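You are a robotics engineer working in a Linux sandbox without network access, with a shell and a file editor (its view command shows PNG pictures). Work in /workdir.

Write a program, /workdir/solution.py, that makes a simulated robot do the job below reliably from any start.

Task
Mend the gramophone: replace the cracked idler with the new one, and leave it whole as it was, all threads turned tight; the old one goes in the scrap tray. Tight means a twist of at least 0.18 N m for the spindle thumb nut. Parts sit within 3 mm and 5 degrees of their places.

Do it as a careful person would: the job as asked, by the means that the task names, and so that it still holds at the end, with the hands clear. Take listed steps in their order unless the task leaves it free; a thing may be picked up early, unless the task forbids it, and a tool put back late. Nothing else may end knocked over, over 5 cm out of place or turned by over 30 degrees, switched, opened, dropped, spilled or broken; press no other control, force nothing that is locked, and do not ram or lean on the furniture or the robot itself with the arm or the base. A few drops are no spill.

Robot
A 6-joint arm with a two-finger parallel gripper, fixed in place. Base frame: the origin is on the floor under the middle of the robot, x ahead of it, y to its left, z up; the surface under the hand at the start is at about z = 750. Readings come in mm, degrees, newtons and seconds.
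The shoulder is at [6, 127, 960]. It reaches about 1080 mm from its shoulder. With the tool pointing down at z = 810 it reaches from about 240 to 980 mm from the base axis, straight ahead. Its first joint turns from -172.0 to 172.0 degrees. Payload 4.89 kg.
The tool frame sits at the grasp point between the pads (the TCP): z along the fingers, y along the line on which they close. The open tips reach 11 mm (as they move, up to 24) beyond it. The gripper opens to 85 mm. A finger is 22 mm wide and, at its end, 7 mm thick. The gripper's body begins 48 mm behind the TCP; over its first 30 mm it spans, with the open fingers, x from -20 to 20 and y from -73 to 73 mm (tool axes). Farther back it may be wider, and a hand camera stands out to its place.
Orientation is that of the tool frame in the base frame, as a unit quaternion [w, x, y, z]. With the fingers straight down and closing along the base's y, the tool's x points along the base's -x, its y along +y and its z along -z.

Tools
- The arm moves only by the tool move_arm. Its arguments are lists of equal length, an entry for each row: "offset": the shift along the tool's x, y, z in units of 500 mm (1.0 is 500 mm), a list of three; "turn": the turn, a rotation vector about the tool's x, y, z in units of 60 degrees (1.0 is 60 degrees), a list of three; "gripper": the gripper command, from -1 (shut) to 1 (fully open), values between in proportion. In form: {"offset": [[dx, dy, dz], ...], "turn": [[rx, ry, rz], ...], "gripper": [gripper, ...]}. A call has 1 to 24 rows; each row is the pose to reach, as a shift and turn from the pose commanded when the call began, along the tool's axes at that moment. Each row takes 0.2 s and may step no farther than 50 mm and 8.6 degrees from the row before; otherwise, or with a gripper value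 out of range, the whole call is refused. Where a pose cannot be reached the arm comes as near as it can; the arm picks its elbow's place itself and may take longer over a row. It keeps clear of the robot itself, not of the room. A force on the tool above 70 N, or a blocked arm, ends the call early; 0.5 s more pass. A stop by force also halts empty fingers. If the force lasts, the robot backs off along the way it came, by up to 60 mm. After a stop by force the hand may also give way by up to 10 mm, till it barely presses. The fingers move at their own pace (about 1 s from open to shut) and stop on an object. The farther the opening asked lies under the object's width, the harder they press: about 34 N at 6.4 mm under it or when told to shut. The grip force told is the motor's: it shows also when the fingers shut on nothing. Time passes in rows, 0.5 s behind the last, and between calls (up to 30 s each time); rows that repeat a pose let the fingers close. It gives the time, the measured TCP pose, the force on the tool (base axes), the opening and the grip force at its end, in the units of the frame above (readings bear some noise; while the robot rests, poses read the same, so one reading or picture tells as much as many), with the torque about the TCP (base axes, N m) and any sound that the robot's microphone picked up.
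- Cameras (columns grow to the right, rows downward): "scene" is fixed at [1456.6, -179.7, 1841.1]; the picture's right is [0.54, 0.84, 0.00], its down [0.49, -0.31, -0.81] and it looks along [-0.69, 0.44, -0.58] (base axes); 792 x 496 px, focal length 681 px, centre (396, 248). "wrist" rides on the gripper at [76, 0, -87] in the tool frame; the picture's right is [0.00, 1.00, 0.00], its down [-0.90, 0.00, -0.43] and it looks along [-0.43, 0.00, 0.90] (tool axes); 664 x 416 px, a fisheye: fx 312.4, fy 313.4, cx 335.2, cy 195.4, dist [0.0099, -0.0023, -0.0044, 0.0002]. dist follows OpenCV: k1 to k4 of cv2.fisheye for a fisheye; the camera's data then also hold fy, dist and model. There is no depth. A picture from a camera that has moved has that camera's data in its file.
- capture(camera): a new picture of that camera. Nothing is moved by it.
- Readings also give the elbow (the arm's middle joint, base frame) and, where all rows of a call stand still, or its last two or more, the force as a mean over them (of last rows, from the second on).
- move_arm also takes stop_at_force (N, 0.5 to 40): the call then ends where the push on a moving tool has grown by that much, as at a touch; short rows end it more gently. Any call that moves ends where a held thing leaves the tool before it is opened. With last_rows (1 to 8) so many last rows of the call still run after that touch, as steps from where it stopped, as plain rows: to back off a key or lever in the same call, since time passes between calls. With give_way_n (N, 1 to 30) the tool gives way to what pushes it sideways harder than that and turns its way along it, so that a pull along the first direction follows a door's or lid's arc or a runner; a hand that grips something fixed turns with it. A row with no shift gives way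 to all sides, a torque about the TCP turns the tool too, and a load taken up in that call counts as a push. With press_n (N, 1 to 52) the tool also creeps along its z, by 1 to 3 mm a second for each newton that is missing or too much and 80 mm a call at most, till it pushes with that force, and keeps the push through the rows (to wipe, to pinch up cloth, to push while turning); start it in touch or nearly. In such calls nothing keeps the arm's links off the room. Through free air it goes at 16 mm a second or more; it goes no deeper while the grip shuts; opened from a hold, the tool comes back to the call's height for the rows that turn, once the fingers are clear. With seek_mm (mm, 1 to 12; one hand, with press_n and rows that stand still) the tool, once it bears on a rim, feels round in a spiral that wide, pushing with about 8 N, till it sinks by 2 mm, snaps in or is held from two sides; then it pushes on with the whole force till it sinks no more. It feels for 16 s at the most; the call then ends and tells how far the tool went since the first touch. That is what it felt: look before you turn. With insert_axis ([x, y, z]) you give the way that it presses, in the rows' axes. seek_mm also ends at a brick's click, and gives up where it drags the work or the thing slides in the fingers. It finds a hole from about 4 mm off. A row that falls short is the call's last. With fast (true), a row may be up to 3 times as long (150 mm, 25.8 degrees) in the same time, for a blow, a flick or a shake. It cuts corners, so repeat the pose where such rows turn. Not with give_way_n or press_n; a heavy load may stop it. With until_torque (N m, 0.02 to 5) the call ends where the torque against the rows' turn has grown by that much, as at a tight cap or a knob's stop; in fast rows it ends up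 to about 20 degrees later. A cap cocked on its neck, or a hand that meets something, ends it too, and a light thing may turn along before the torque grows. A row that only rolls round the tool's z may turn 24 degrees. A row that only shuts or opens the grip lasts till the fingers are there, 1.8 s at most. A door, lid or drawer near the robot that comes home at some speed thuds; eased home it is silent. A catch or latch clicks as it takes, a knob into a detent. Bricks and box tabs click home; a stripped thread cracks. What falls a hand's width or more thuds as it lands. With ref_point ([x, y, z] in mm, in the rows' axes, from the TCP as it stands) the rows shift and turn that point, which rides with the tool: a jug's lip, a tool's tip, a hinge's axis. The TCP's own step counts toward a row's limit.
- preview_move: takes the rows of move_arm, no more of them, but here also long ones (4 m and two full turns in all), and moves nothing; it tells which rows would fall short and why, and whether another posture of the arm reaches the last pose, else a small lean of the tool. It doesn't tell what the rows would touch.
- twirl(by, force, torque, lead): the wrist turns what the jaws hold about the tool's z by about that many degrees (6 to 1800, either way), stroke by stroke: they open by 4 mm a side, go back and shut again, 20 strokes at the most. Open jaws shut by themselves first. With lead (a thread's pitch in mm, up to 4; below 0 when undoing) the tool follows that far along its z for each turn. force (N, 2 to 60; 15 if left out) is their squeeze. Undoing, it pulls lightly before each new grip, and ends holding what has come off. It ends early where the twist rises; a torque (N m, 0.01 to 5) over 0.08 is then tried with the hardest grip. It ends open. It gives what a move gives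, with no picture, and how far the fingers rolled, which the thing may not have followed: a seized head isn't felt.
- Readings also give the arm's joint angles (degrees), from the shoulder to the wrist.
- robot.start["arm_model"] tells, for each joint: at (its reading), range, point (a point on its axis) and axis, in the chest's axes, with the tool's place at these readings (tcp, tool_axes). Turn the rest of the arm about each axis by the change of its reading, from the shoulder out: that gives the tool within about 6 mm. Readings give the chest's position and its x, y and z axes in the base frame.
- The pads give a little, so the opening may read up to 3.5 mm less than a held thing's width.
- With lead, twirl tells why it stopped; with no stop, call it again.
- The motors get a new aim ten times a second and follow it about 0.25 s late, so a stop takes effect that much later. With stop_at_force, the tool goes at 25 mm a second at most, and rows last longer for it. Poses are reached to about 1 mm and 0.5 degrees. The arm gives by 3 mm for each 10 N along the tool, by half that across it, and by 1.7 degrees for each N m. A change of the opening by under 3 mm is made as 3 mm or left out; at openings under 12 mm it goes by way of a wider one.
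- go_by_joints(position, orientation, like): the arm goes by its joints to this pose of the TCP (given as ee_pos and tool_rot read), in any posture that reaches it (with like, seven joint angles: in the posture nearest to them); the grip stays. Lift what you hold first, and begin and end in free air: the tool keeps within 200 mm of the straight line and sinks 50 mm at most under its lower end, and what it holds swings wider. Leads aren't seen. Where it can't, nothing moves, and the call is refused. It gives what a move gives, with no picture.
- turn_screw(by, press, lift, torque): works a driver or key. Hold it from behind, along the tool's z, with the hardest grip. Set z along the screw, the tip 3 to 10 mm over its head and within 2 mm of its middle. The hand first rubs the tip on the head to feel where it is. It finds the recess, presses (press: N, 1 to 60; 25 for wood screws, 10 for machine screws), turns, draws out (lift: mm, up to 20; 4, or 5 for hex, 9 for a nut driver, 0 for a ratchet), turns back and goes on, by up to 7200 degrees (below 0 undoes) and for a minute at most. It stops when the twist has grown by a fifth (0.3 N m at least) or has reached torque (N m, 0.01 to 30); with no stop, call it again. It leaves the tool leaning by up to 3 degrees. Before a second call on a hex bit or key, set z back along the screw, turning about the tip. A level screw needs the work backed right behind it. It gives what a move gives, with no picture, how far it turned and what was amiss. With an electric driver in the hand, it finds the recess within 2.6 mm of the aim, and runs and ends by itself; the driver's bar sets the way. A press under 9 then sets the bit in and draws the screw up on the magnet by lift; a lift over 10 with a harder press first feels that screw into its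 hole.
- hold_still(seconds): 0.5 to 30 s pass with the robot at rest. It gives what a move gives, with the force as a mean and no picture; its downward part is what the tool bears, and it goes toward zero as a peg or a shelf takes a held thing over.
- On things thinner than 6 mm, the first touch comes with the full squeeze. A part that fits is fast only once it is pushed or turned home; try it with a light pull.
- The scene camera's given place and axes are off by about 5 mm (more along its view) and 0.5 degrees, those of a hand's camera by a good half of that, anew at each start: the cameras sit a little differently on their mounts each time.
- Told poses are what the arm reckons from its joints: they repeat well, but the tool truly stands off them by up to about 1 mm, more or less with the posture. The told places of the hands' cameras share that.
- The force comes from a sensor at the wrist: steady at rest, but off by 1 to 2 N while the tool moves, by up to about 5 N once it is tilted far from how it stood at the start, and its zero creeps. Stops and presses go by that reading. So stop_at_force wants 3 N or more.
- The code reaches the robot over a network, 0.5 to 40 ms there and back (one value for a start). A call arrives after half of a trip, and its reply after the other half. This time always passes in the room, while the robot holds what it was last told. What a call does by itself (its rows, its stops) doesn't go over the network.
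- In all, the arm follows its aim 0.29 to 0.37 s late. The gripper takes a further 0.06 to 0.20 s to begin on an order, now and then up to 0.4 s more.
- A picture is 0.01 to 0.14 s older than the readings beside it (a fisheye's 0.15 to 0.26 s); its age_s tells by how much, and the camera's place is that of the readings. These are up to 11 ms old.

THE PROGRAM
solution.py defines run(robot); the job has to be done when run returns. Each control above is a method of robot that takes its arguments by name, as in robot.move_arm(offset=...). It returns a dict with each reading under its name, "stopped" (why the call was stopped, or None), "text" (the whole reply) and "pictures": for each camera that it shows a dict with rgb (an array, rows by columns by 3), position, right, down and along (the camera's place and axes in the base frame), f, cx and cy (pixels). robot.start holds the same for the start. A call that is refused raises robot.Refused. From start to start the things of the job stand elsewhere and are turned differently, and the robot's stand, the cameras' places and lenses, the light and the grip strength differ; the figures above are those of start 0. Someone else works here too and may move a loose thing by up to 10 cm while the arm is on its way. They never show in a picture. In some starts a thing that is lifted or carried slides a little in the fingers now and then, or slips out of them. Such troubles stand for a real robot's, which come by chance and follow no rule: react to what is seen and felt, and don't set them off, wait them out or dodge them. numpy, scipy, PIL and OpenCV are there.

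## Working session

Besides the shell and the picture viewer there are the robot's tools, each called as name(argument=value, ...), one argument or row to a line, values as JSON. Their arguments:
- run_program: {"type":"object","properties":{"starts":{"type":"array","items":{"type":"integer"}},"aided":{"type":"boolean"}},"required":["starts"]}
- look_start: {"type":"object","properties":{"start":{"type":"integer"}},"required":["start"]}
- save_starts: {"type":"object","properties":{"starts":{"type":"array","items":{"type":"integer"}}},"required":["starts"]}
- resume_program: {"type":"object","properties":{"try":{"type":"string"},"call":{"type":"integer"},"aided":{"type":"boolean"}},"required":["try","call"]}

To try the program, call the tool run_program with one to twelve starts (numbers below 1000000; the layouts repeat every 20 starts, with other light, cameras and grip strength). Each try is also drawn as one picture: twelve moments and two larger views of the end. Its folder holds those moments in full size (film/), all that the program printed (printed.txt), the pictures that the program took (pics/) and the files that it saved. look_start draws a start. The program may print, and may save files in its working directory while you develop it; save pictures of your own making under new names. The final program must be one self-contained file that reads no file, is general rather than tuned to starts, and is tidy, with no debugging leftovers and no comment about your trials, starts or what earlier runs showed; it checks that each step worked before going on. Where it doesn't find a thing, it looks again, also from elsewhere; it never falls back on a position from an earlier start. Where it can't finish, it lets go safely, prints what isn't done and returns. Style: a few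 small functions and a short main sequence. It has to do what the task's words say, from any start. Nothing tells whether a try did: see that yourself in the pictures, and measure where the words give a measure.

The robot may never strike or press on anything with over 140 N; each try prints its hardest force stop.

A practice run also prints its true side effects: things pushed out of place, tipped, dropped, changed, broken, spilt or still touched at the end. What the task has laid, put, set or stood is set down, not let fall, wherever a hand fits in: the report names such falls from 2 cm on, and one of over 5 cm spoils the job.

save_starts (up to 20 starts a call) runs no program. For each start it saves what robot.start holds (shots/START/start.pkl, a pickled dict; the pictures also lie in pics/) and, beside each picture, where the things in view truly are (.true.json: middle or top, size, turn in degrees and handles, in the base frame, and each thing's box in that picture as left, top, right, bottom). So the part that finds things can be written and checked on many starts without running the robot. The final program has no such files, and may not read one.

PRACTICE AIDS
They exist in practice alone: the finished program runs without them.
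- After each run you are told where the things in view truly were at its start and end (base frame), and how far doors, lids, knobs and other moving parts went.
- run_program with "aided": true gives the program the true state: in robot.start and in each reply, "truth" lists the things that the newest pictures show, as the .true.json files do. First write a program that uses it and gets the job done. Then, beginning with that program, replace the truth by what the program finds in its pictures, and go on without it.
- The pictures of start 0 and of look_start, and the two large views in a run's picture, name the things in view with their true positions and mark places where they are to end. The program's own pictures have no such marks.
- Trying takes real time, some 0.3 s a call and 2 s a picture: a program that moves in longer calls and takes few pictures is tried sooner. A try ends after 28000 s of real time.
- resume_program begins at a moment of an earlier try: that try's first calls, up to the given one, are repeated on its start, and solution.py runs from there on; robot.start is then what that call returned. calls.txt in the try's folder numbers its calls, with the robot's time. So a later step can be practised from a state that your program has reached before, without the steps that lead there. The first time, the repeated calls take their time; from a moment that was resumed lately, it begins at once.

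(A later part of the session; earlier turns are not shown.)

View /workdir/v/sc.png

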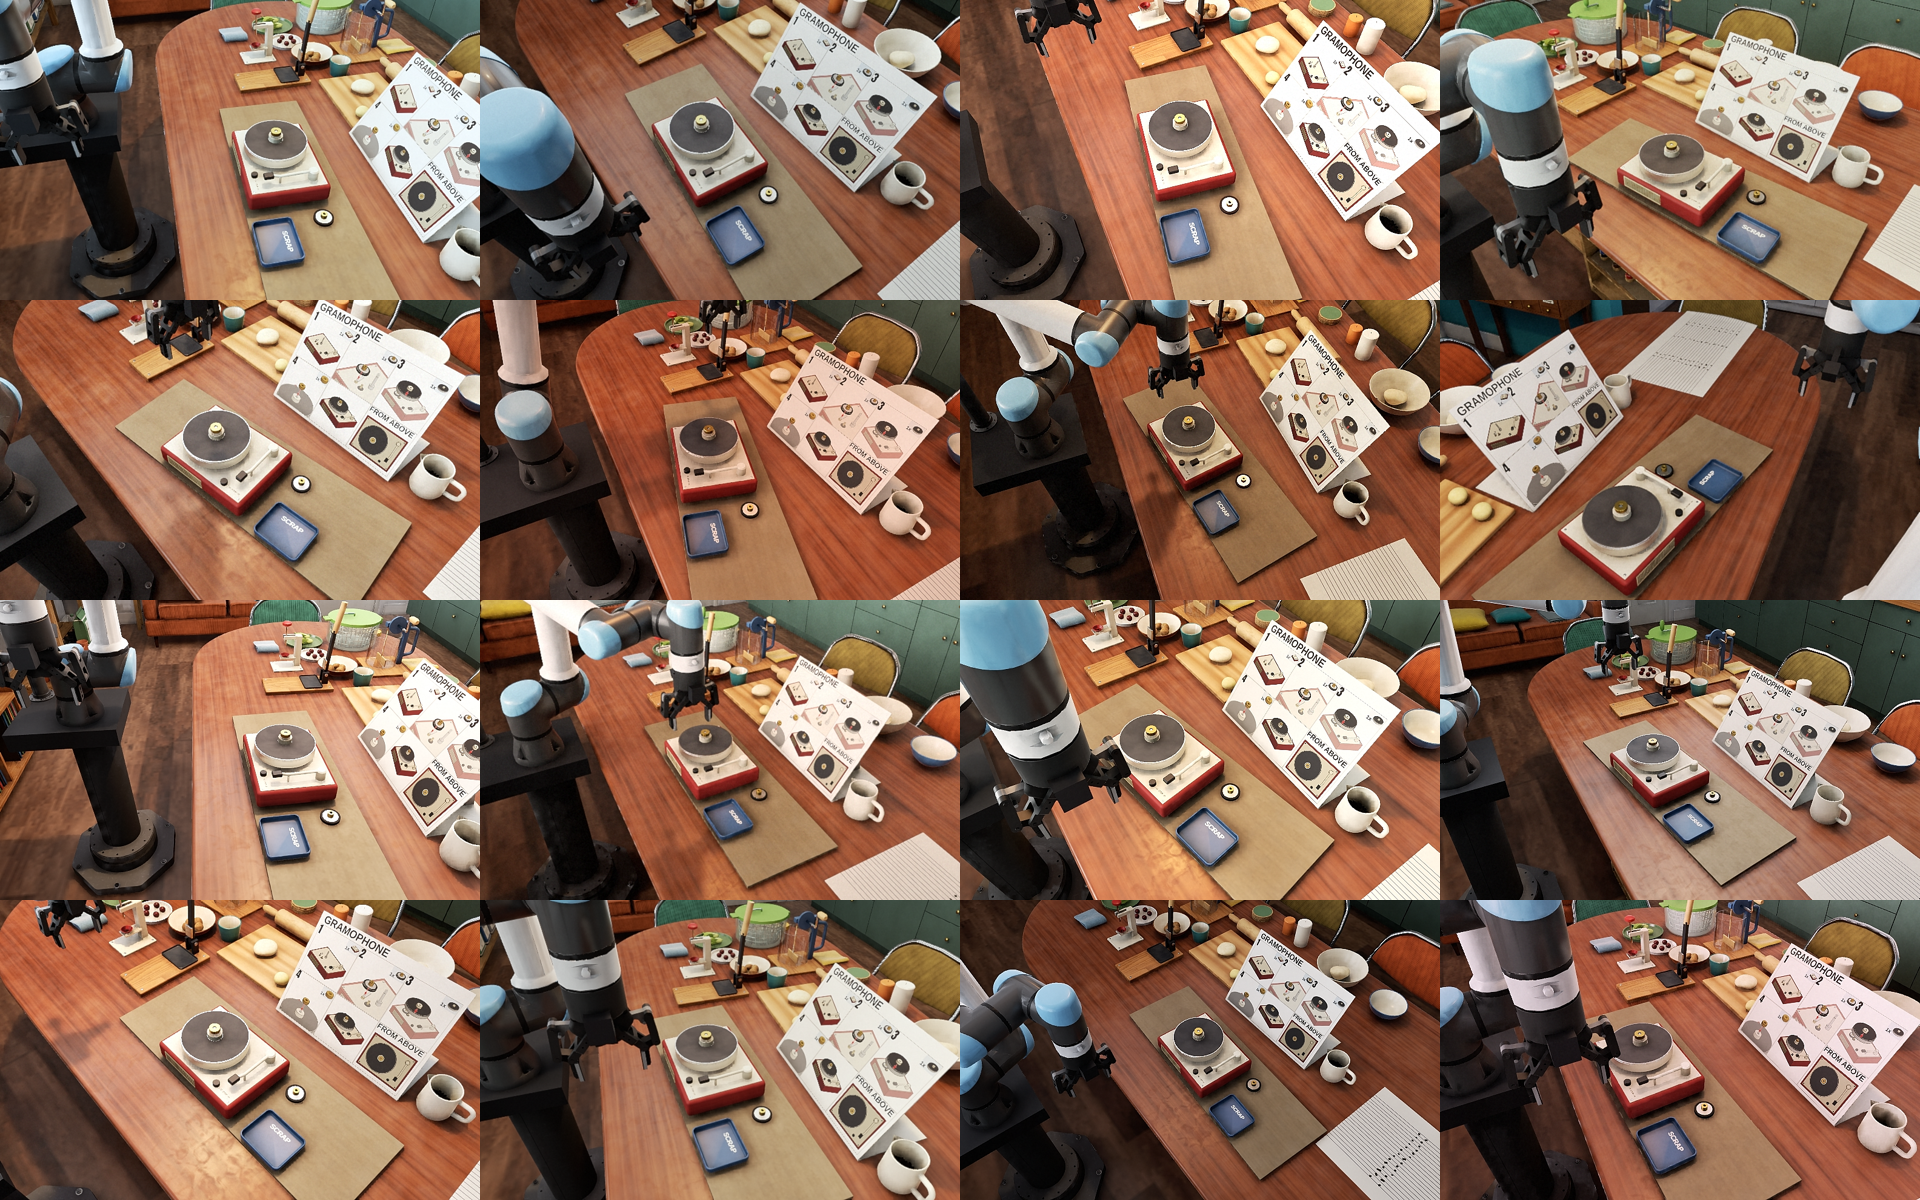

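```bash
cd /workdir; mkdir -p dev; cat > dev/lib0.py <<'E'
import numpy as np, cv2, pickle, json
from scipy.spatial.transform import Rotation as Rot

def rot_of(q):
    return Rot.from_quat([q[1], q[2], q[3], q[0]])

def down(yaw):
    return Rot.from_euler('z', yaw, degrees=True) * Rot.from_euler('y', 180, degrees=True)

class Arm:
    def __init__(s, robot):
        s.robot = robot
        s.r = robot.start
        s.sync()
        s.g = s.r['opening'] / 42.5 - 1
        s.n = 0
    def sync(s):
        s.p = np.array(s.r['ee_pos'], float); s.R = rot_of(s.r['tool_rot'])
    def show(s, tag=''):
        r = s.r
        print(tag, 't', r['t'], 'pos', r['ee_pos'], 'cmd', np.round(s.p, 1), 'q', r['tool_rot'], 'F', r['contact_force'], 'T', r['torque'], 'op', r['opening'], r['grasp_force'], 'stop', r['stopped'])
    def move(s, p=None, R=None, opening=None, step=40, rest=0, **kw):
        p = s.p if p is None else np.array(p, float)
        R = s.R if R is None else R
        if opening is not None: s.g = float(np.clip(opening / 42.5 - 1, -1, 1))
        d = np.linalg.norm(p - s.p); a = np.degrees((s.R.inv() * R).magnitude())
        n = int(max(1, np.ceil(d / step), np.ceil(a / 8.0)))
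        while n > 0:
            k = min(n, 24 - rest)
            off = s.R.inv().apply(p - s.p); rv = (s.R.inv() * R).as_rotvec(degrees=True)
            fr = [(i + 1) / n for i in range(k)]
            if k == n: fr += [1] * rest
            s.r = s.robot.move_arm(offset=[list(off * f / 500) for f in fr], turn=[list(rv * f / 60) for f in fr], gripper=[s.g] * len(fr), **kw)
            if s.r['stopped']:
                print('STOP', s.r['text']); s.sync(); return s.r
            s.p = s.p + s.R.apply(off * fr[-1]); s.R = s.R * Rot.from_rotvec(rv * fr[-1], degrees=True)
            n -= k
        return s.r
    def pic(s, name, cam='wrist'):
        r = s.robot.capture(camera=cam)
        p = dict(r['pictures'][cam]); p['ee_pos'] = s.r['ee_pos']; p['tool_rot'] = s.r['tool_rot']; p['truth'] = r.get('truth'); p['opening']=s.r['opening']
        pickle.dump(p, open(f'{name}.pkl', 'wb'))
        cv2.imwrite(f'{name}.png', p['rgb'][..., ::-1])
        return p

def truth(r, name):
    for t in r['truth']:
        if t['name'] == name: return t
E
cat > dev/e1.py <<'E'
def run(robot):
    a = Arm(robot)
    print(robot.start.keys()); print(robot.start['truth'])
    c = np.array(truth(robot.start, 'spindle thumb nut')['centre']); yaw = truth(robot.start, 'gramophone')['yaw']
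    r = a.move([c[0], c[1], 1050], down(yaw)); a.show(); print(r.keys(), r['text'], r['pictures'].keys())
    a.pic('a0')
    a.move([c[0], c[1], 950], down(yaw)); a.show(); a.pic('a1')
    a.move([c[0], c[1], 905], down(yaw)); a.show(); a.pic('a2')
    r = robot.hold_still(seconds=0.5); print(r['text'])
    a.move([c[0], c[1], 905], down(yaw+90)); a.show(); a.pic('a3')
    a.move([c[0], c[1], 905], down(yaw-90)); a.show(); a.pic('a4')
    a.move([c[0], c[1], 905], down(yaw)); a.show(); a.pic('a5')
    a.move([c[0], c[1], 872], down(yaw), opening=45); a.show(); a.pic('a6')
    a.move([c[0], c[1], 1000], down(yaw), opening=85); a.show()
    i = np.array(truth(robot.start, 'new idler')['centre'])
    a.move([i[0], i[1], 1000], down(yaw+90)); a.show(); a.pic('a7')
    a.move([i[0], i[1], 880], down(yaw+90)); a.show(); a.pic('a8')
    a.move([i[0], i[1], 810], down(yaw+90), opening=40); a.show(); a.pic('a9')
    a.move([i[0], i[1], 1000], down(yaw+90)); a.show()
E
cat dev/lib0.py dev/e1.py > solution.py
```

```text
(no output)
```

run_program(
  starts=[0],
  aided=true,
)

```text
start 0: the program ran to its end; ended at 24 s after 23 calls; force stops 1, the hardest at 75 N; side effects: rp platter is still touched; picture: runs/002_start0/film.png
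truly, at the start (base frame, mm): gramophone middle [255.0, 530.0, 819.0], turned -9.0 degrees; new idler middle [451.0, 570.0, 771.0], turned -9.0 degrees; gramophone platter middle [225.0, 535.0, 843.0], turned -9.0 degrees; spindle thumb nut middle [225.0, 535.0, 872.0], turned -9.0 degrees; scrap top [480.0, 433.0, 765.0], turned -9.0 degrees; scrap tray middle [480.0, 433.0, 770.0], turned -9.0 degrees; repair board middle [317.0, 540.0, 755.0], turned -9.0 degrees
truly, at the end (base frame, mm): gramophone middle [255.0, 530.0, 819.0], turned -9.0 degrees; new idler middle [451.0, 570.0, 771.0], turned -9.0 degrees; gramophone platter middle [225.0, 535.0, 843.0], turned -10.0 degrees; spindle thumb nut middle [225.0, 535.0, 872.0], turned -10.0 degrees; scrap top [480.0, 433.0, 765.0], turned -9.0 degrees; repair board middle [317.0, 540.0, 755.0], turned -9.0 degrees; scrap tray middle [480.0, 433.0, 770.0], turned -9.0 degrees; masa ball middle [101.0, 851.0, 783.0]; gramophone leaflet middle [375.0, 868.0, 883.0], turned -3.0 degrees
-0.6] T [-0.04, 0.03, 0.0] op 85.0 0.0 stop None
 t 14.8 pos [222.9, 535.8, 905.3] cmd [225. 535. 905.] q [0.005, 0.888, 0.459, 0.002] F [0.4, -0.1, -0.3] T [0.03, 0.06, 0.0] op 85.0 0.0 stop None
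 t 16.4 pos [223.2, 536.0, 871.9] cmd [225. 535. 872.] q [0.004, 0.888, 0.459, 0.001] F [1.2, 1.2, 0.8] T [-0.15, 0.15, 0.01] op 45.1 0.1 stop None
 t 18.0 pos [222.4, 536.4, 1000.2] cmd [ 225.  535. 1000.] q [0.004, 0.888, 0.459, 0.002] F [0.6, -0.8, -1.0] T [0.1, 0.07, -0.03] op 85.0 0.1 stop None
 t 18.9 pos [221.5, 535.7, 1000.2] cmd [ 451.  570. 1000.] q [0.005, 0.888, 0.459, 0.002] F [0.6, -0.4, -0.7] T [0.06, 0.08, -0.02] op 85.0 0.0 stop None
 t 20.2 pos [222.5, 535.0, 880.0] cmd [451. 570. 880.] q [0.005, 0.888, 0.459, 0.002] F [1.3, 0.7, -0.3] T [-0.1, 0.19, 0.01] op 85.0 0.1 stop None
STOP t: 22.3
ee_pos: [223.5, 536.6, 872.3]
tool_rot: [0.0, 0.889, 0.458, 0.001]
contact_force: [3.4, -3.7, 18.7]
torque: [0.07, 0.68, -0.14]
opening: 41.6
grasp_force: 15.8
joint angles: [59.3, 19.3, 0.0, 109.8, 129.2, 90.0, -175.2]
elbow: [125.9, 124.0, 1360.8]
joints allow a turn about the tool's z of: [350.0, 0.0]
chest position: [-0.2, -0.5, 960.0]
chest axes: [[1.0, 0.0, 0.0001], [0.0, 1.0, 0.0004], [-0.0001, -0.0004, 1.0]]
stops so far: 1, the hardest at 75 N
stopped in row 2: the force on the tool passed its limit at 75 N (the readings are from after the stop); the commanded pose is now the measured one
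 t 22.3 pos [223.5, 536.6, 872.3] cmd [223.5 536.6 872.3] q [0.0, 0.889, 0.458, 0.001] F [3.4, -3.7, 18.7] T [0.07, 0.68, -0.14] op 41.6 15.8 stop stopped in row 2: the force on the tool passed its limit at 75 N (the readings are from after the stop); the commanded pose is now the measured one
STOP t: 23.7
ee_pos: [230.3, 538.2, 872.8]
tool_rot: [-0.003, 0.917, 0.4, -0.002]
contact_force: [-0.8, 2.7, 0.3]
torque: [-0.06, 0.05, -0.02]
opening: 40.2
grasp_force: 1.2
joint angles: [58.5, 19.6, 0.0, 109.3, 128.9, 89.6, -168.6]
elbow: [128.1, 124.8, 1360.1]
joints allow a turn about the tool's z of: [340.0, 0.0]
chest position: [-0.1, -0.1, 960.0]
chest axes: [[1.0, 0.0, 0.0], [0.0, 1.0, 0.0], [0.0, 0.0, 1.0]]
stops so far: 1, the hardest at 75 N
stopped in row 2: the held thing left the tool; the commanded pose is now the measured one
 t 23.7 pos [230.3, 538.2, 872.8] cmd [230.3 538.2 872.8] q [-0.003, 0.917, 0.4, -0.002] F [-0.8, 2.7, 0.3] T [-0.06, 0.05, -0.02] op 40.2 1.2 stop stopped in row 2: the held thing left the tool; the commanded pose is now the measured one
```

```bash
cd /workdir; ls runs/002_start0 runs/002_start0/*/; cat runs/002_start0/printed.txt | head -50; cat runs/002_start0/calls.txt | cut -c1-200
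```

```text
runs/002_start0:
a0.pkl
a0.png
a1.pkl
a1.png
a2.pkl
a2.png
a3.pkl
a3.png
a4.pkl
a4.png
a5.pkl
a5.png
a6.pkl
a6.png
a7.pkl
a7.png
a8.pkl
a8.png
a9.pkl
a9.png
calls.txt
film
film.png
pics
printed.txt
solution.py

runs/002_start0/film/:
00_0s.png
01_0s.png
02_5s.png
03_5s.png
04_5s.png
05_14s.png
06_14s.png
07_20s.png
08_20s.png
09_20s.png
10_24s.png
11_24s.png

runs/002_start0/pics/:
000_scene.json
000_scene.png
000_wrist.json
000_wrist.png
002_wrist.json
002_wrist.png
004_wrist.json
004_wrist.png
006_wrist.json
006_wrist.png
010_wrist.json
010_wrist.png
013_wrist.json
013_wrist.png
015_wrist.json
015_wrist.png
017_wrist.json
017_wrist.png
020_wrist.json
020_wrist.png
023_wrist.json
023_wrist.png
025_wrist.json
025_wrist.png
dict_keys(['stopped', 'text', 't', 'ee_pos', 'tool_rot', 'contact_force', 'torque', 'opening', 'grasp_force', 'joint angles', 'elbow', 'chest position', 'chest axes', 'truth', 'pictures', 'arm_model'])
[{'name': 'gramophone', 'centre': [255.0, 530.0, 819.0], 'size': [270.0, 210.0, 116.0], 'yaw': -9.0, 'tilt': 0, 'foot_top_z': [761.0, 877.0]}, {'name': 'new idler', 'centre': [451.0, 570.0, 771.0], 'size': [49.0, 49.0, 20.0], 'yaw': -9.0, 'tilt': 0, 'foot_top_z': [761.0, 781.0]}, {'name': 'gramophone platter', 'centre': [225.0, 535.0, 843.0], 'size': [169.0, 169.0, 43.0], 'yaw': -9.0, 'tilt': 0, 'foot_top_z': [822.0, 865.0]}, {'name': 'spindle thumb nut', 'centre': [225.0, 535.0, 872.0], 'size': [26.0, 26.0, 14.0], 'yaw': -9.0, 'tilt': 0, 'foot_top_z': [865.0, 879.0]}, {'name': 'scrap', 'top': [480.0, 433.0, 765.0], 'size': [114.0, 94.0], 'yaw': -9.0}, {'name': 'scrap tray', 'centre': [480.0, 433.0, 770.0], 'size': [120.0, 100.0, 18.0], 'yaw': -9.0, 'tilt': 0, 'foot_top_z': [761.0, 779.0]}, {'name': 'repair board', 'centre': [317.0, 540.0, 755.0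], 'size': [770.0, 270.0, 11.0], 'yaw': -9.0, 'tilt': 0, 'foot_top_z': [750.0, 761.0]}]
 t 2.5 pos [224.6, 534.9, 1049.7] cmd [ 225.  535. 1050.] q [0.001, 0.078, 0.997, -0.001] F [0.1, 0.0, -0.5] T [0.02, 0.01, 0.01] op 85.0 0.1 stop None
dict_keys(['stopped', 'text', 't', 'ee_pos', 'tool_rot', 'contact_force', 'torque', 'opening', 'grasp_force', 'joint angles', 'elbow', "joints allow a turn about the tool's z of", 'chest position', 'chest axes', 'truth', 'pictures']) t: 2.5
ee_pos: [224.6, 534.9, 1049.7]
tool_rot: [0.001, 0.078, 0.997, -0.001]
contact_force: [0.1, 0.0, -0.5]
torque: [0.02, 0.01, 0.01]
opening: 85.0
grasp_force: 0.1
joint angles: [59.1, 8.4, 0.0, 94.7, 103.0, 90.2, 68.0]
elbow: [86.0, 56.9, 1380.0]
joints allow a turn about the tool's z of: [100.0, -240.0]
chest position: [-0.2, -0.1, 960.0]
chest axes: [[1.0, 0.0001, 0.0], [-0.0001, 1.0, 0.0], [0.0, 0.0, 1.0]] dict_keys([])
 t 3.9 pos [225.1, 535.3, 950.7] cmd [225. 535. 950.] q [0.0, 0.078, 0.997, 0.001] F [0.3, -0.4, 0.0] T [0.04, 0.04, 0.01] op 85.0 0.1 stop None
 t 5.0 pos [224.7, 534.8, 905.2] cmd [225. 535. 905.] q [0.0, 0.078, 0.997, 0.001] F [1.2, 0.2, -1.1] T [-0.03, 0.16, 0.01] op 85.0 0.1 stop None
t: 6.0
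ee_pos: [224.7, 534.8, 905.3]
tool_rot: [0.0, 0.078, 0.997, 0.001]
contact_force: [1.0, -0.1, -0.7]
mean force: [1.04, -0.11, -0.97]
torque: [0.01, 0.13, 0.01]
opening: 85.0
grasp_force: 0.0
joint angles: [59.0, 16.2, 0.0, 108.0, 124.4, 90.0, 67.9]
elbow: [115.0, 106.0, 1367.9]
chest position: [-0.1, -0.1, 960.0]
chest axes: [[1.0, 0.0, 0.0], [0.0, 1.0, 0.0], [0.0, 0.0, 1.0]]
 t 9.1 pos [224.7, 534.8, 905.3] cmd [225. 535. 905.] q [-0.001, -0.649, 0.76, 0.001] F [0.7, 0.4, -0.2] T [-0.05, 0.1, 0.01] op 85.0 0.0 stop None
 t 13.9 pos [223.9, 535.2, 905.3] cmd [225. 535. 905.] q [0.001, 0.888, 0.459, 0.0] F [0.2, 0.2, -0.6] T [-0.04, 0.03, 0.0] op 85.0 0.0 stop None
 t 14.8 pos [222.9, 535.8, 905.3] cmd [225. 535. 905.] q [0.005, 0.888, 0.459, 0.002] F [0.4, -0.1, -0.3] T [0.03, 0.06, 0.0] op 85.0 0.0 stop None
 t 16.4 pos [223.2, 536.0, 871.9] cmd [225. 535. 872.] q [0.004, 0.888, 0.459, 0.001] F [1.2, 1.2, 0.8] T [-0.15, 0.15, 0.01] op 45.1 0.1 stop None
 t 18.0 pos [222.4, 536.4, 1000.2] cmd [ 225.  535. 1000.] q [0.004, 0.888, 0.459, 0.002] F [0.6, -0.8, -1.0] T [0.1, 0.07, -0.03] op 85.0 0.1 stop None
 t 18.9 pos [221.5, 535.7, 1000.2] cmd [ 451.  570. 1000.] q [0.005, 0.888, 0.459, 0.002] F [0.6, -0.4, -0.7] T [0.06, 0.08, -0.02] op 85.0 0.0 stop None
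 t 20.2 pos [222.5, 535.0, 880.0] cmd [451. 570. 880.] q [0.005, 0.888, 0.459, 0.002] F [1.3, 0.7, -0.3] T [-0.1, 0.19, 0.01] op 85.0 0.1 stop None
STOP t: 22.3
ee_pos: [223.5, 536.6, 872.3]
tool_rot: [0.0, 0.889, 0.458, 0.001]
contact_force: [3.4, -3.7, 18.7]
torque: [0.07, 0.68, -0.14]
opening: 41.6
grasp_force: 15.8
joint angles: [59.3, 19.3, 0.0, 109.8, 129.2, 90.0, -175.2]
elbow: [125.9, 124.0, 1360.8]
joints allow a turn about the tool's z of: [350.0, 0.0]
chest position: [-0.2, -0.5, 960.0]
chest axes: [[1.0, 0.0, 0.0001], [0.0, 1.0, 0.0004], [-0.0001, -0.0004, 1.0]]
stops so far: 1, the hardest at 75 N
stopped in row 2: the force on the tool passed its limit at 75 N (the readings are from after the stop); the commanded pose is now the measured one
1 2.5 s move_arm
2 2.5 s capture
3 3.9 s move_arm
4 3.9 s capture
5 5.0 s move_arm
6 5.0 s capture
7 6.0 s hold_still
8 9.1 s move_arm
9 9.2 s capture
10 13.9 s move_arm
11 13.9 s capture
12 14.8 s move_arm
13 14.8 s capture
14 16.4 s move_arm
15 16.5 s capture
16 18.0 s move_arm
17 18.9 s move_arm
18 18.9 s capture
19 20.2 s move_arm
20 20.2 s capture
21 22.3 s move_arm
22 22.4 s capture
23 23.7 s move_arm
```

```bash
cd /workdir; cat > mont.py <<'E'
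import sys
from PIL import Image
out=sys.argv[1]; cols=int(sys.argv[2]); sc=float(sys.argv[3]); fs=sys.argv[4:]
ims=[Image.open(f).convert('RGB') for f in fs]
w=int(max(i.width for i in ims)*sc); h=int(max(i.height for i in ims)*sc)
M=Image.new('RGB',(w*cols,h*((len(ims)+cols-1)//cols)))
for k,i in enumerate(ims): M.paste(i.resize((int(i.width*sc),int(i.height*sc)),Image.LANCZOS),((k%cols)*w,(k//cols)*h))
M.save(out)
E
python3 mont.py v/m.png 2 1.4 runs/002_start0/a{0,1,2,3,6,9}.png
```

```text
(no output)
```

View /workdir/v/m.png

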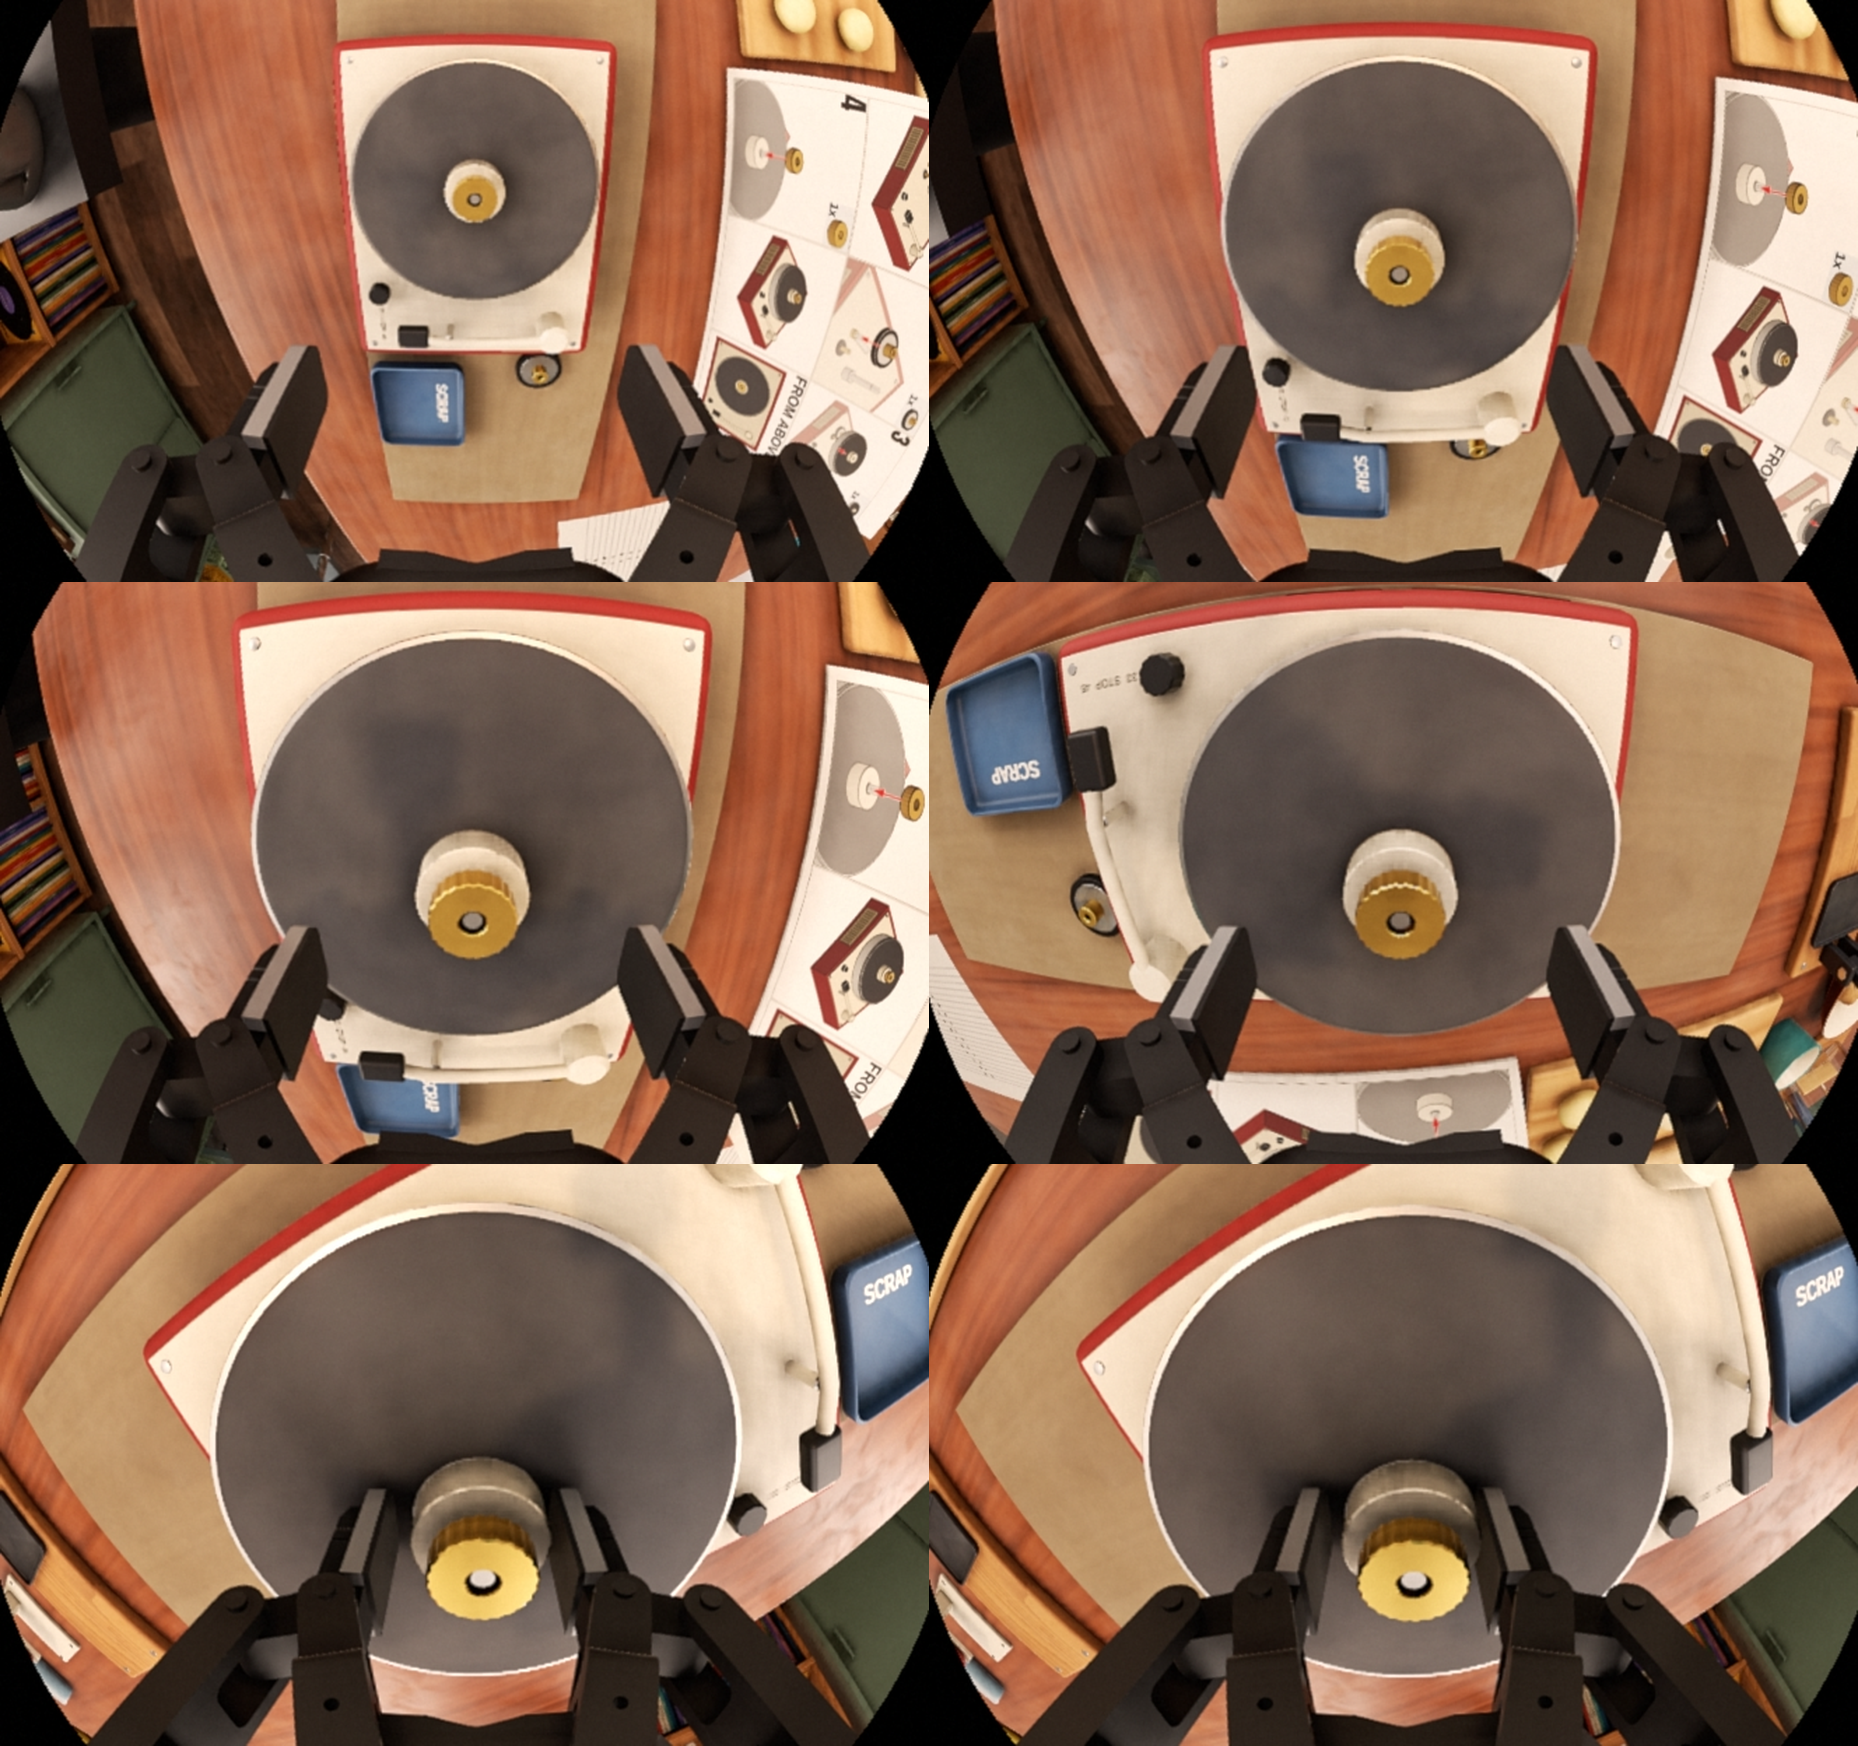

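```bash
cd /workdir; python3 - <<'E'
s=open('dev/lib0.py').read()
s=s.replace("            n -= k\n        return s.r","            n -= k\n        if np.linalg.norm(s.p - s.r['ee_pos']) > 8 and not kw: raise RuntimeError('short ' + s.r['text'])\n        return s.r")
s+='''
def tr(r):
    for t in r['truth']:
        if 'idler' in t['name'] or 'nut' in t['name'] or 'platter' in t['name']: print('     ', t['name'], t.get('centre'), t.get('yaw'), t.get('tilt'), t.get('foot_top_z'), t.get('size'))
'''
open('dev/lib0.py','w').write(s)
E
cat > dev/e2.py <<'E'
def run(robot):
    a = Arm(robot)
    c = np.array(truth(robot.start, 'spindle thumb nut')['centre']); yaw = truth(robot.start, 'gramophone')['yaw']
    a.move([c[0], c[1], 1050], down(yaw))
    for op in (0, 14, 20):
        a.move([c[0], c[1], 915], down(yaw), opening=op, rest=6); a.show()
        a.move([c[0], c[1], 890], step=2, stop_at_force=4); a.show('touch')
    a.move([c[0], c[1], 915], down(yaw), opening=36, rest=4); a.show()
    a.move([c[0], c[1], 891], rest=2); a.show(); a.pic('b0')
    a.move(opening=0); a.show(); a.pic('b1')
    for k in range(6):
        a.r = robot.twirl(by=-360, lead=-1.5, torque=0.5, force=30); print(a.r['text']); a.sync()
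        p = a.pic(f'c{k}'); tr(p)
        if a.r['grasp_force'] > 5: break
E
cat dev/lib0.py dev/e2.py > solution.py
```

```text
(no output)
```

run_program(
  starts=[0],
  aided=true,
)

```text
start 0: the program ran to its end; ended at 222 s after 24 calls; force stops 0; side effects: none; picture: runs/003_start0/film.png
truly, at the start (base frame, mm): gramophone middle [255.0, 530.0, 819.0], turned -9.0 degrees; new idler middle [451.0, 570.0, 771.0], turned -9.0 degrees; gramophone platter middle [225.0, 535.0, 843.0], turned -9.0 degrees; spindle thumb nut middle [225.0, 535.0, 872.0], turned -9.0 degrees; scrap top [480.0, 433.0, 765.0], turned -9.0 degrees; scrap tray middle [480.0, 433.0, 770.0], turned -9.0 degrees; repair board middle [317.0, 540.0, 755.0], turned -9.0 degrees
truly, at the end (base frame, mm): gramophone middle [255.0, 530.0, 819.0], turned -9.0 degrees; new idler middle [451.0, 570.0, 771.0], turned -9.0 degrees; gramophone platter middle [225.0, 535.0, 843.0], turned -9.0 degrees; spindle thumb nut middle [225.0, 535.0, 879.0], turned -10.0 degrees; scrap top [480.0, 433.0, 765.0], turned -9.0 degrees; repair board middle [317.0, 540.0, 755.0], turned -9.0 degrees; scrap tray middle [480.0, 433.0, 770.0], turned -9.0 degrees; masa ball middle [101.0, 851.0, 783.0]; gramophone leaflet middle [375.0, 868.0, 883.0], turned -3.0 degrees; masa ball middle [111.0, 941.0, 783.0]
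0, 108.7, 126.0, 90.6, -111.2]
elbow: [118.1, 111.1, 1366.1]
chest position: [-0.1, -0.1, 960.0]
chest axes: [[1.0, 0.0, 0.0], [0.0, 1.0, 0.0], [0.0, 0.0, 1.0]]
fingers rolled: -360.0
strokes: 3
      new idler [451.0, 570.0, 771.0] -9.0 0 [761.0, 781.0] [49.0, 49.0, 20.0]
      gramophone platter [225.0, 535.0, 843.0] -9.0 0 [822.0, 865.0] [169.0, 169.0, 43.0]
      spindle thumb nut [225.0, 535.0, 876.0] -10.0 0 [869.0, 883.0] [26.0, 26.0, 14.0]
t: 151.9
ee_pos: [224.6, 534.6, 897.3]
tool_rot: [-0.006, 0.996, -0.085, 0.007]
contact_force: [0.7, 0.8, -0.6]
mean force: [0.86, 0.56, -0.55]
torque: [-0.12, 0.11, -0.01]
opening: 39.2
grasp_force: 0.1
joint angles: [59.2, 16.6, 0.0, 109.3, 126.9, 90.4, -111.1]
elbow: [116.0, 107.9, 1367.2]
chest position: [-0.1, -0.1, 960.0]
chest axes: [[1.0, 0.0, 0.0], [0.0, 1.0, 0.0], [0.0, 0.0, 1.0]]
fingers rolled: -360.0
strokes: 3
      new idler [451.0, 570.0, 771.0] -9.0 0 [761.0, 781.0] [49.0, 49.0, 20.0]
      gramophone platter [225.0, 535.0, 843.0] -9.0 0 [822.0, 865.0] [169.0, 169.0, 43.0]
      spindle thumb nut [225.0, 535.0, 877.0] -10.0 0 [870.0, 884.0] [26.0, 26.0, 14.0]
t: 186.9
ee_pos: [224.7, 534.4, 898.9]
tool_rot: [-0.009, 0.996, -0.089, 0.005]
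contact_force: [0.0, 0.8, -1.1]
mean force: [0.03, 0.63, -1.14]
torque: [-0.1, 0.0, 0.0]
opening: 39.2
grasp_force: 0.0
joint angles: [59.1, 16.4, 0.0, 109.4, 127.0, 90.1, -110.8]
elbow: [116.0, 105.9, 1367.9]
chest position: [-0.1, -0.1, 960.0]
chest axes: [[1.0, 0.0, 0.0], [0.0, 1.0, 0.0], [0.0, 0.0, 1.0]]
fingers rolled: -360.0
strokes: 3
      new idler [451.0, 570.0, 771.0] -9.0 0 [761.0, 781.0] [49.0, 49.0, 20.0]
      gramophone platter [225.0, 535.0, 843.0] -9.0 0 [822.0, 865.0] [169.0, 169.0, 43.0]
      spindle thumb nut [225.0, 535.0, 878.0] -10.0 0 [871.0, 885.0] [26.0, 26.0, 14.0]
t: 222.0
ee_pos: [225.0, 534.3, 900.0]
tool_rot: [-0.01, 0.996, -0.091, 0.004]
contact_force: [1.0, -0.3, -0.1]
mean force: [0.77, 0.08, -0.47]
torque: [0.03, 0.15, 0.0]
opening: 39.2
grasp_force: 0.0
joint angles: [58.9, 16.2, 0.0, 109.3, 126.8, 89.8, -110.7]
elbow: [115.0, 104.9, 1368.1]
chest position: [-0.1, -0.1, 960.0]
chest axes: [[1.0, 0.0, 0.0], [0.0, 1.0, 0.0], [0.0, 0.0, 1.0]]
fingers rolled: -360.0
strokes: 3
      new idler [451.0, 570.0, 771.0] -9.0 0 [761.0, 781.0] [49.0, 49.0, 20.0]
      gramophone platter [225.0, 535.0, 843.0] -9.0 0 [822.0, 865.0] [169.0, 169.0, 43.0]
      spindle thumb nut [225.0, 535.0, 879.0] -10.0 0 [872.0, 886.0] [26.0, 26.0, 14.0]
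```

```bash
cd /workdir; d=$(ls -d runs/* | tail -1); echo $d; grep -v -e chest -e elbow $d/printed.txt; cat $d/calls.txt
```

```text
runs/003_start0
 t 5.2 pos [225.1, 535.1, 915.2] cmd [225. 535. 915.] q [0.0, 0.078, 0.997, 0.0] F [0.4, 0.3, -0.3] T [-0.05, 0.05, 0.01] op 0.0 27.2 stop None
STOP t: 7.5
ee_pos: [225.2, 535.1, 903.1]
tool_rot: [0.0, 0.078, 0.997, 0.0]
contact_force: [0.6, 0.6, 0.1]
torque: [-0.09, 0.08, 0.01]
opening: 0.0
grasp_force: 26.6
joint angles: [59.0, 16.5, 0.0, 108.0, 124.6, 90.0, 67.9]
joints allow a turn about the tool's z of: [100.0, -240.0]
stopped in row 9: the force on the tool changed by as much as was asked; the commanded pose now lies on the row's line, as far along as the tool got
touch t 7.5 pos [225.2, 535.1, 903.1] cmd [225.2 535.1 903.1] q [0.0, 0.078, 0.997, 0.0] F [0.6, 0.6, 0.1] T [-0.09, 0.08, 0.01] op 0.0 26.6 stop stopped in row 9: the force on the tool changed by as much as was asked; the commanded pose now lies on the row's line, as far along as the tool got
 t 9.6 pos [224.9, 534.8, 914.7] cmd [225. 535. 915.] q [0.0, 0.078, 0.997, 0.0] F [0.1, -0.3, -0.7] T [0.04, 0.02, -0.01] op 14.0 0.1 stop None
STOP t: 11.8
ee_pos: [225.1, 535.2, 903.3]
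tool_rot: [0.0, 0.078, 0.997, 0.0]
contact_force: [0.6, 0.4, -0.8]
torque: [-0.06, 0.07, 0.02]
opening: 14.0
grasp_force: 0.1
joint angles: [59.0, 16.5, 0.0, 108.0, 124.5, 90.0, 67.9]
joints allow a turn about the tool's z of: [100.0, -240.0]
stopped in row 8: the force on the tool changed by as much as was asked; the commanded pose now lies on the row's line, as far along as the tool got
touch t 11.8 pos [225.1, 535.2, 903.3] cmd [225.1 535.2 903.3] q [0.0, 0.078, 0.997, 0.0] F [0.6, 0.4, -0.8] T [-0.06, 0.07, 0.02] op 14.0 0.1 stop stopped in row 8: the force on the tool changed by as much as was asked; the commanded pose now lies on the row's line, as far along as the tool got
 t 13.9 pos [224.5, 534.5, 915.2] cmd [225. 535. 915.] q [0.0, 0.078, 0.997, 0.0] F [0.6, 0.9, -0.6] T [-0.13, 0.09, -0.01] op 19.9 0.1 stop None
STOP t: 16.1
ee_pos: [224.8, 534.6, 903.1]
tool_rot: [0.0, 0.078, 0.997, 0.0]
contact_force: [0.1, -0.1, -0.2]
torque: [0.0, 0.01, 0.01]
opening: 19.9
grasp_force: 0.0
joint angles: [59.0, 16.5, 0.0, 108.1, 124.6, 90.0, 67.9]
joints allow a turn about the tool's z of: [100.0, -240.0]
stopped in row 9: the force on the tool changed by as much as was asked; the commanded pose now lies on the row's line, as far along as the tool got
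touch t 16.1 pos [224.8, 534.6, 903.1] cmd [224.8 534.6 903.1] q [0.0, 0.078, 0.997, 0.0] F [0.1, -0.1, -0.2] T [0.0, 0.01, 0.01] op 19.9 0.0 stop stopped in row 9: the force on the tool changed by as much as was asked; the commanded pose now lies on the row's line, as far along as the tool got
 t 17.8 pos [224.9, 534.7, 914.3] cmd [225. 535. 915.] q [0.0, 0.078, 0.997, 0.0] F [0.8, 0.5, -0.6] T [-0.08, 0.11, -0.02] op 36.0 0.0 stop None
 t 19.1 pos [224.8, 534.6, 890.8] cmd [225. 535. 891.] q [0.0, 0.078, 0.997, 0.0] F [0.2, 0.1, -0.8] T [-0.03, 0.03, 0.0] op 36.0 0.0 stop None
 t 20.4 pos [224.8, 534.8, 891.0] cmd [225. 535. 891.] q [0.0, 0.082, 0.997, 0.0] F [-0.4, -0.7, 1.0] T [0.24, 0.03, 0.03] op 25.9 33.5 stop None
t: 46.9
ee_pos: [224.9, 535.0, 892.3]
tool_rot: [0.004, 0.997, -0.081, -0.003]
contact_force: [0.7, 0.1, -0.8]
mean force: [0.53, 0.36, -1.0]
torque: [-0.02, 0.1, -0.02]
opening: 39.2
grasp_force: 0.1
joint angles: [59.0, 17.6, 0.0, 108.3, 125.3, 89.9, -111.8]
fingers rolled: -360.0
strokes: 3
      new idler [451.0, 570.0, 771.0] -9.0 0 [761.0, 781.0] [49.0, 49.0, 20.0]
      gramophone platter [225.0, 535.0, 843.0] -9.0 0 [822.0, 865.0] [169.0, 169.0, 43.0]
      spindle thumb nut [225.0, 535.0, 873.0] -9.0 0 [866.0, 880.0] [26.0, 26.0, 14.0]
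t: 82.0
ee_pos: [225.3, 534.9, 894.2]
tool_rot: [0.005, 0.997, -0.079, 0.001]
contact_force: [1.2, 0.3, -0.7]
mean force: [1.23, 0.15, -0.71]
torque: [-0.05, 0.18, -0.01]
opening: 39.2
grasp_force: 0.0
joint angles: [59.1, 17.5, 0.0, 108.2, 125.1, 90.3, -111.8]
fingers rolled: -360.0
strokes: 3
      new idler [451.0, 570.0, 771.0] -9.0 0 [761.0, 781.0] [49.0, 49.0, 20.0]
      gramophone platter [225.0, 535.0, 843.0] -9.0 0 [822.0, 865.0] [169.0, 169.0, 43.0]
      spindle thumb nut [225.0, 535.0, 874.0] -9.0 0 [867.0, 881.0] [26.0, 26.0, 14.0]
t: 116.7
ee_pos: [224.8, 534.9, 895.3]
tool_rot: [0.0, 0.997, -0.083, 0.006]
contact_force: [0.8, 0.1, -0.7]
mean force: [0.83, 0.09, -0.51]
torque: [-0.02, 0.11, 0.0]
opening: 39.2
grasp_force: 0.1
joint angles: [59.3, 17.1, 0.0, 108.7, 126.0, 90.6, -111.2]
fingers rolled: -360.0
strokes: 3
      new idler [451.0, 570.0, 771.0] -9.0 0 [761.0, 781.0] [49.0, 49.0, 20.0]
      gramophone platter [225.0, 535.0, 843.0] -9.0 0 [822.0, 865.0] [169.0, 169.0, 43.0]
      spindle thumb nut [225.0, 535.0, 876.0] -10.0 0 [869.0, 883.0] [26.0, 26.0, 14.0]
t: 151.9
ee_pos: [224.6, 534.6, 897.3]
tool_rot: [-0.006, 0.996, -0.085, 0.007]
contact_force: [0.7, 0.8, -0.6]
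mean force: [0.86, 0.56, -0.55]
torque: [-0.12, 0.11, -0.01]
opening: 39.2
grasp_force: 0.1
joint angles: [59.2, 16.6, 0.0, 109.3, 126.9, 90.4, -111.1]
fingers rolled: -360.0
strokes: 3
      new idler [451.0, 570.0, 771.0] -9.0 0 [761.0, 781.0] [49.0, 49.0, 20.0]
      gramophone platter [225.0, 535.0, 843.0] -9.0 0 [822.0, 865.0] [169.0, 169.0, 43.0]
      spindle thumb nut [225.0, 535.0, 877.0] -10.0 0 [870.0, 884.0] [26.0, 26.0, 14.0]
t: 186.9
ee_pos: [224.7, 534.4, 898.9]
tool_rot: [-0.009, 0.996, -0.089, 0.005]
contact_force: [0.0, 0.8, -1.1]
mean force: [0.03, 0.63, -1.14]
torque: [-0.1, 0.0, 0.0]
opening: 39.2
grasp_force: 0.0
joint angles: [59.1, 16.4, 0.0, 109.4, 127.0, 90.1, -110.8]
fingers rolled: -360.0
strokes: 3
      new idler [451.0, 570.0, 771.0] -9.0 0 [761.0, 781.0] [49.0, 49.0, 20.0]
      gramophone platter [225.0, 535.0, 843.0] -9.0 0 [822.0, 865.0] [169.0, 169.0, 43.0]
      spindle thumb nut [225.0, 535.0, 878.0] -10.0 0 [871.0, 885.0] [26.0, 26.0, 14.0]
t: 222.0
ee_pos: [225.0, 534.3, 900.0]
tool_rot: [-0.01, 0.996, -0.091, 0.004]
contact_force: [1.0, -0.3, -0.1]
mean force: [0.77, 0.08, -0.47]
torque: [0.03, 0.15, 0.0]
opening: 39.2
grasp_force: 0.0
joint angles: [58.9, 16.2, 0.0, 109.3, 126.8, 89.8, -110.7]
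fingers rolled: -360.0
strokes: 3
      new idler [451.0, 570.0, 771.0] -9.0 0 [761.0, 781.0] [49.0, 49.0, 20.0]
      gramophone platter [225.0, 535.0, 843.0] -9.0 0 [822.0, 865.0] [169.0, 169.0, 43.0]
      spindle thumb nut [225.0, 535.0, 879.0] -10.0 0 [872.0, 886.0] [26.0, 26.0, 14.0]
1 2.5 s move_arm
2 5.2 s move_arm
3 7.5 s move_arm
4 9.6 s move_arm
5 11.8 s move_arm
6 13.9 s move_arm
7 16.1 s move_arm
8 17.8 s move_arm
9 19.1 s move_arm
10 19.1 s capture
11 20.4 s move_arm
12 20.4 s capture
13 46.9 s twirl
14 46.9 s capture
15 82.0 s twirl
16 82.0 s capture
17 116.7 s twirl
18 116.8 s capture
19 151.9 s twirl
20 151.9 s capture
21 186.9 s twirl
22 186.9 s capture
23 222.0 s twirl
24 222.1 s capture
```

```bash
cd /workdir; python3 - <<'E'
s=open('dev/lib0.py').read()
s=s.replace("print('STOP', s.r['text']); s.sync()","s.sync()")
s=s.replace("'stop', r['stopped'])","'j7', r['joint angles'][6], (r['stopped'] or '')[:70], {k: v for k, v in r.items() if k not in STD})")
s+='''
STD = {'stopped', 'text', 't', 'ee_pos', 'tool_rot', 'contact_force', 'torque', 'opening', 'grasp_force', 'joint angles', 'elbow', "joints allow a turn about the tool's z of", 'chest position', 'chest axes', 'truth', 'pictures', 'arm_model'}
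def B(c, yaw, x, y, z):
    v = Rot.from_euler('z', yaw, degrees=True).apply([x, y, 0]); return np.array([c[0] + v[0], c[1] + v[1], z])
'''
open('dev/lib0.py','w').write(s)
E
cat > dev/e3.py <<'E'
def run(robot):
    a = Arm(robot)
    c = np.array([225., 535.]); yaw = -9
    a.move([c[0], c[1], 898], down(yaw + 120)); a.move([c[0], c[1], 898], down(yaw)); a.show()
    for k in range(4):
        a.r = robot.twirl(by=-720, lead=-1.25, force=15); a.sync(); a.show()
        p = a.pic(f'c{k}'); tr(p)
        if a.r['grasp_force'] > 5: break
    a.g = -1
    a.move(a.p + [0, 0, 30], step=5); a.show(); tr(a.pic('d0'))
    R = a.R
    y = R.as_euler('zyx', degrees=True); print(y)
    a.move(R=down(yaw + 60)); a.move(R=down(yaw)); a.show(); tr(a.pic('d1'))
    a.move(B(c, yaw, 380, 60, 960)); a.show(); tr(a.pic('d2'))
    a.move(B(c, yaw, 380, 60, 800)); a.show(); tr(a.pic('d3'))
    a.move(B(c, yaw, 380, 60, 780), step=2, stop_at_force=4); a.show(); tr(a.pic('d4'))
    a.move(opening=45); a.show(); tr(a.pic('d5'))
    a.move(B(c, yaw, 380, 60, 830)); a.show(); tr(a.pic('d6'))
    a.move(B(c, yaw, 380, 60, 960)); a.show(); tr(a.pic('d7'))
    a.move(B(c, yaw, 0, 0, 960), opening=60); a.show(); tr(a.pic('d8'))
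    a.move(B(c, yaw, 0, 0, 910)); a.show(); tr(a.pic('d9'))
    a.move(B(c, yaw, 0, 0, 873), step=10); a.show(); tr(a.pic('e0'))
    a.move(opening=0); a.show(); tr(a.pic('e1'))
    a.move(B(c, yaw, 0, 0, 885), step=3, rest=3); a.show(); tr(a.pic('e2'))
    a.move(B(c, yaw, 0, 0, 945), step=5, rest=3); a.show(); tr(a.pic('e3')); a.pic('e3s', 'scene')
    a.move(B(c, yaw, -203, 20, 945), step=25, rest=3); a.show(); tr(a.pic('e4'))
    a.move(B(c, yaw, -203, 20, 825), step=20, rest=3); a.show(); tr(a.pic('e5'))
    a.move(B(c, yaw, -203, 20, 805), step=2, stop_at_force=5); a.show(); tr(a.pic('e6'))
    a.move(opening=60); a.show(); tr(a.pic('e7'))
    a.move(B(c, yaw, -203, 20, 950)); a.show(); tr(a.pic('e8'))
    a.move(B(c, yaw, 0, 0, 950)); a.show(); p = a.pic('f0'); tr(p); print(p['truth']); a.pic('f0s', 'scene')
    a.move(B(c, yaw, 0, 0, 915), down(yaw + 90), opening=85); a.show(); p = a.pic('f1')
E
cat dev/lib0.py dev/e3.py > solution.py
```

```text
(no output)
```

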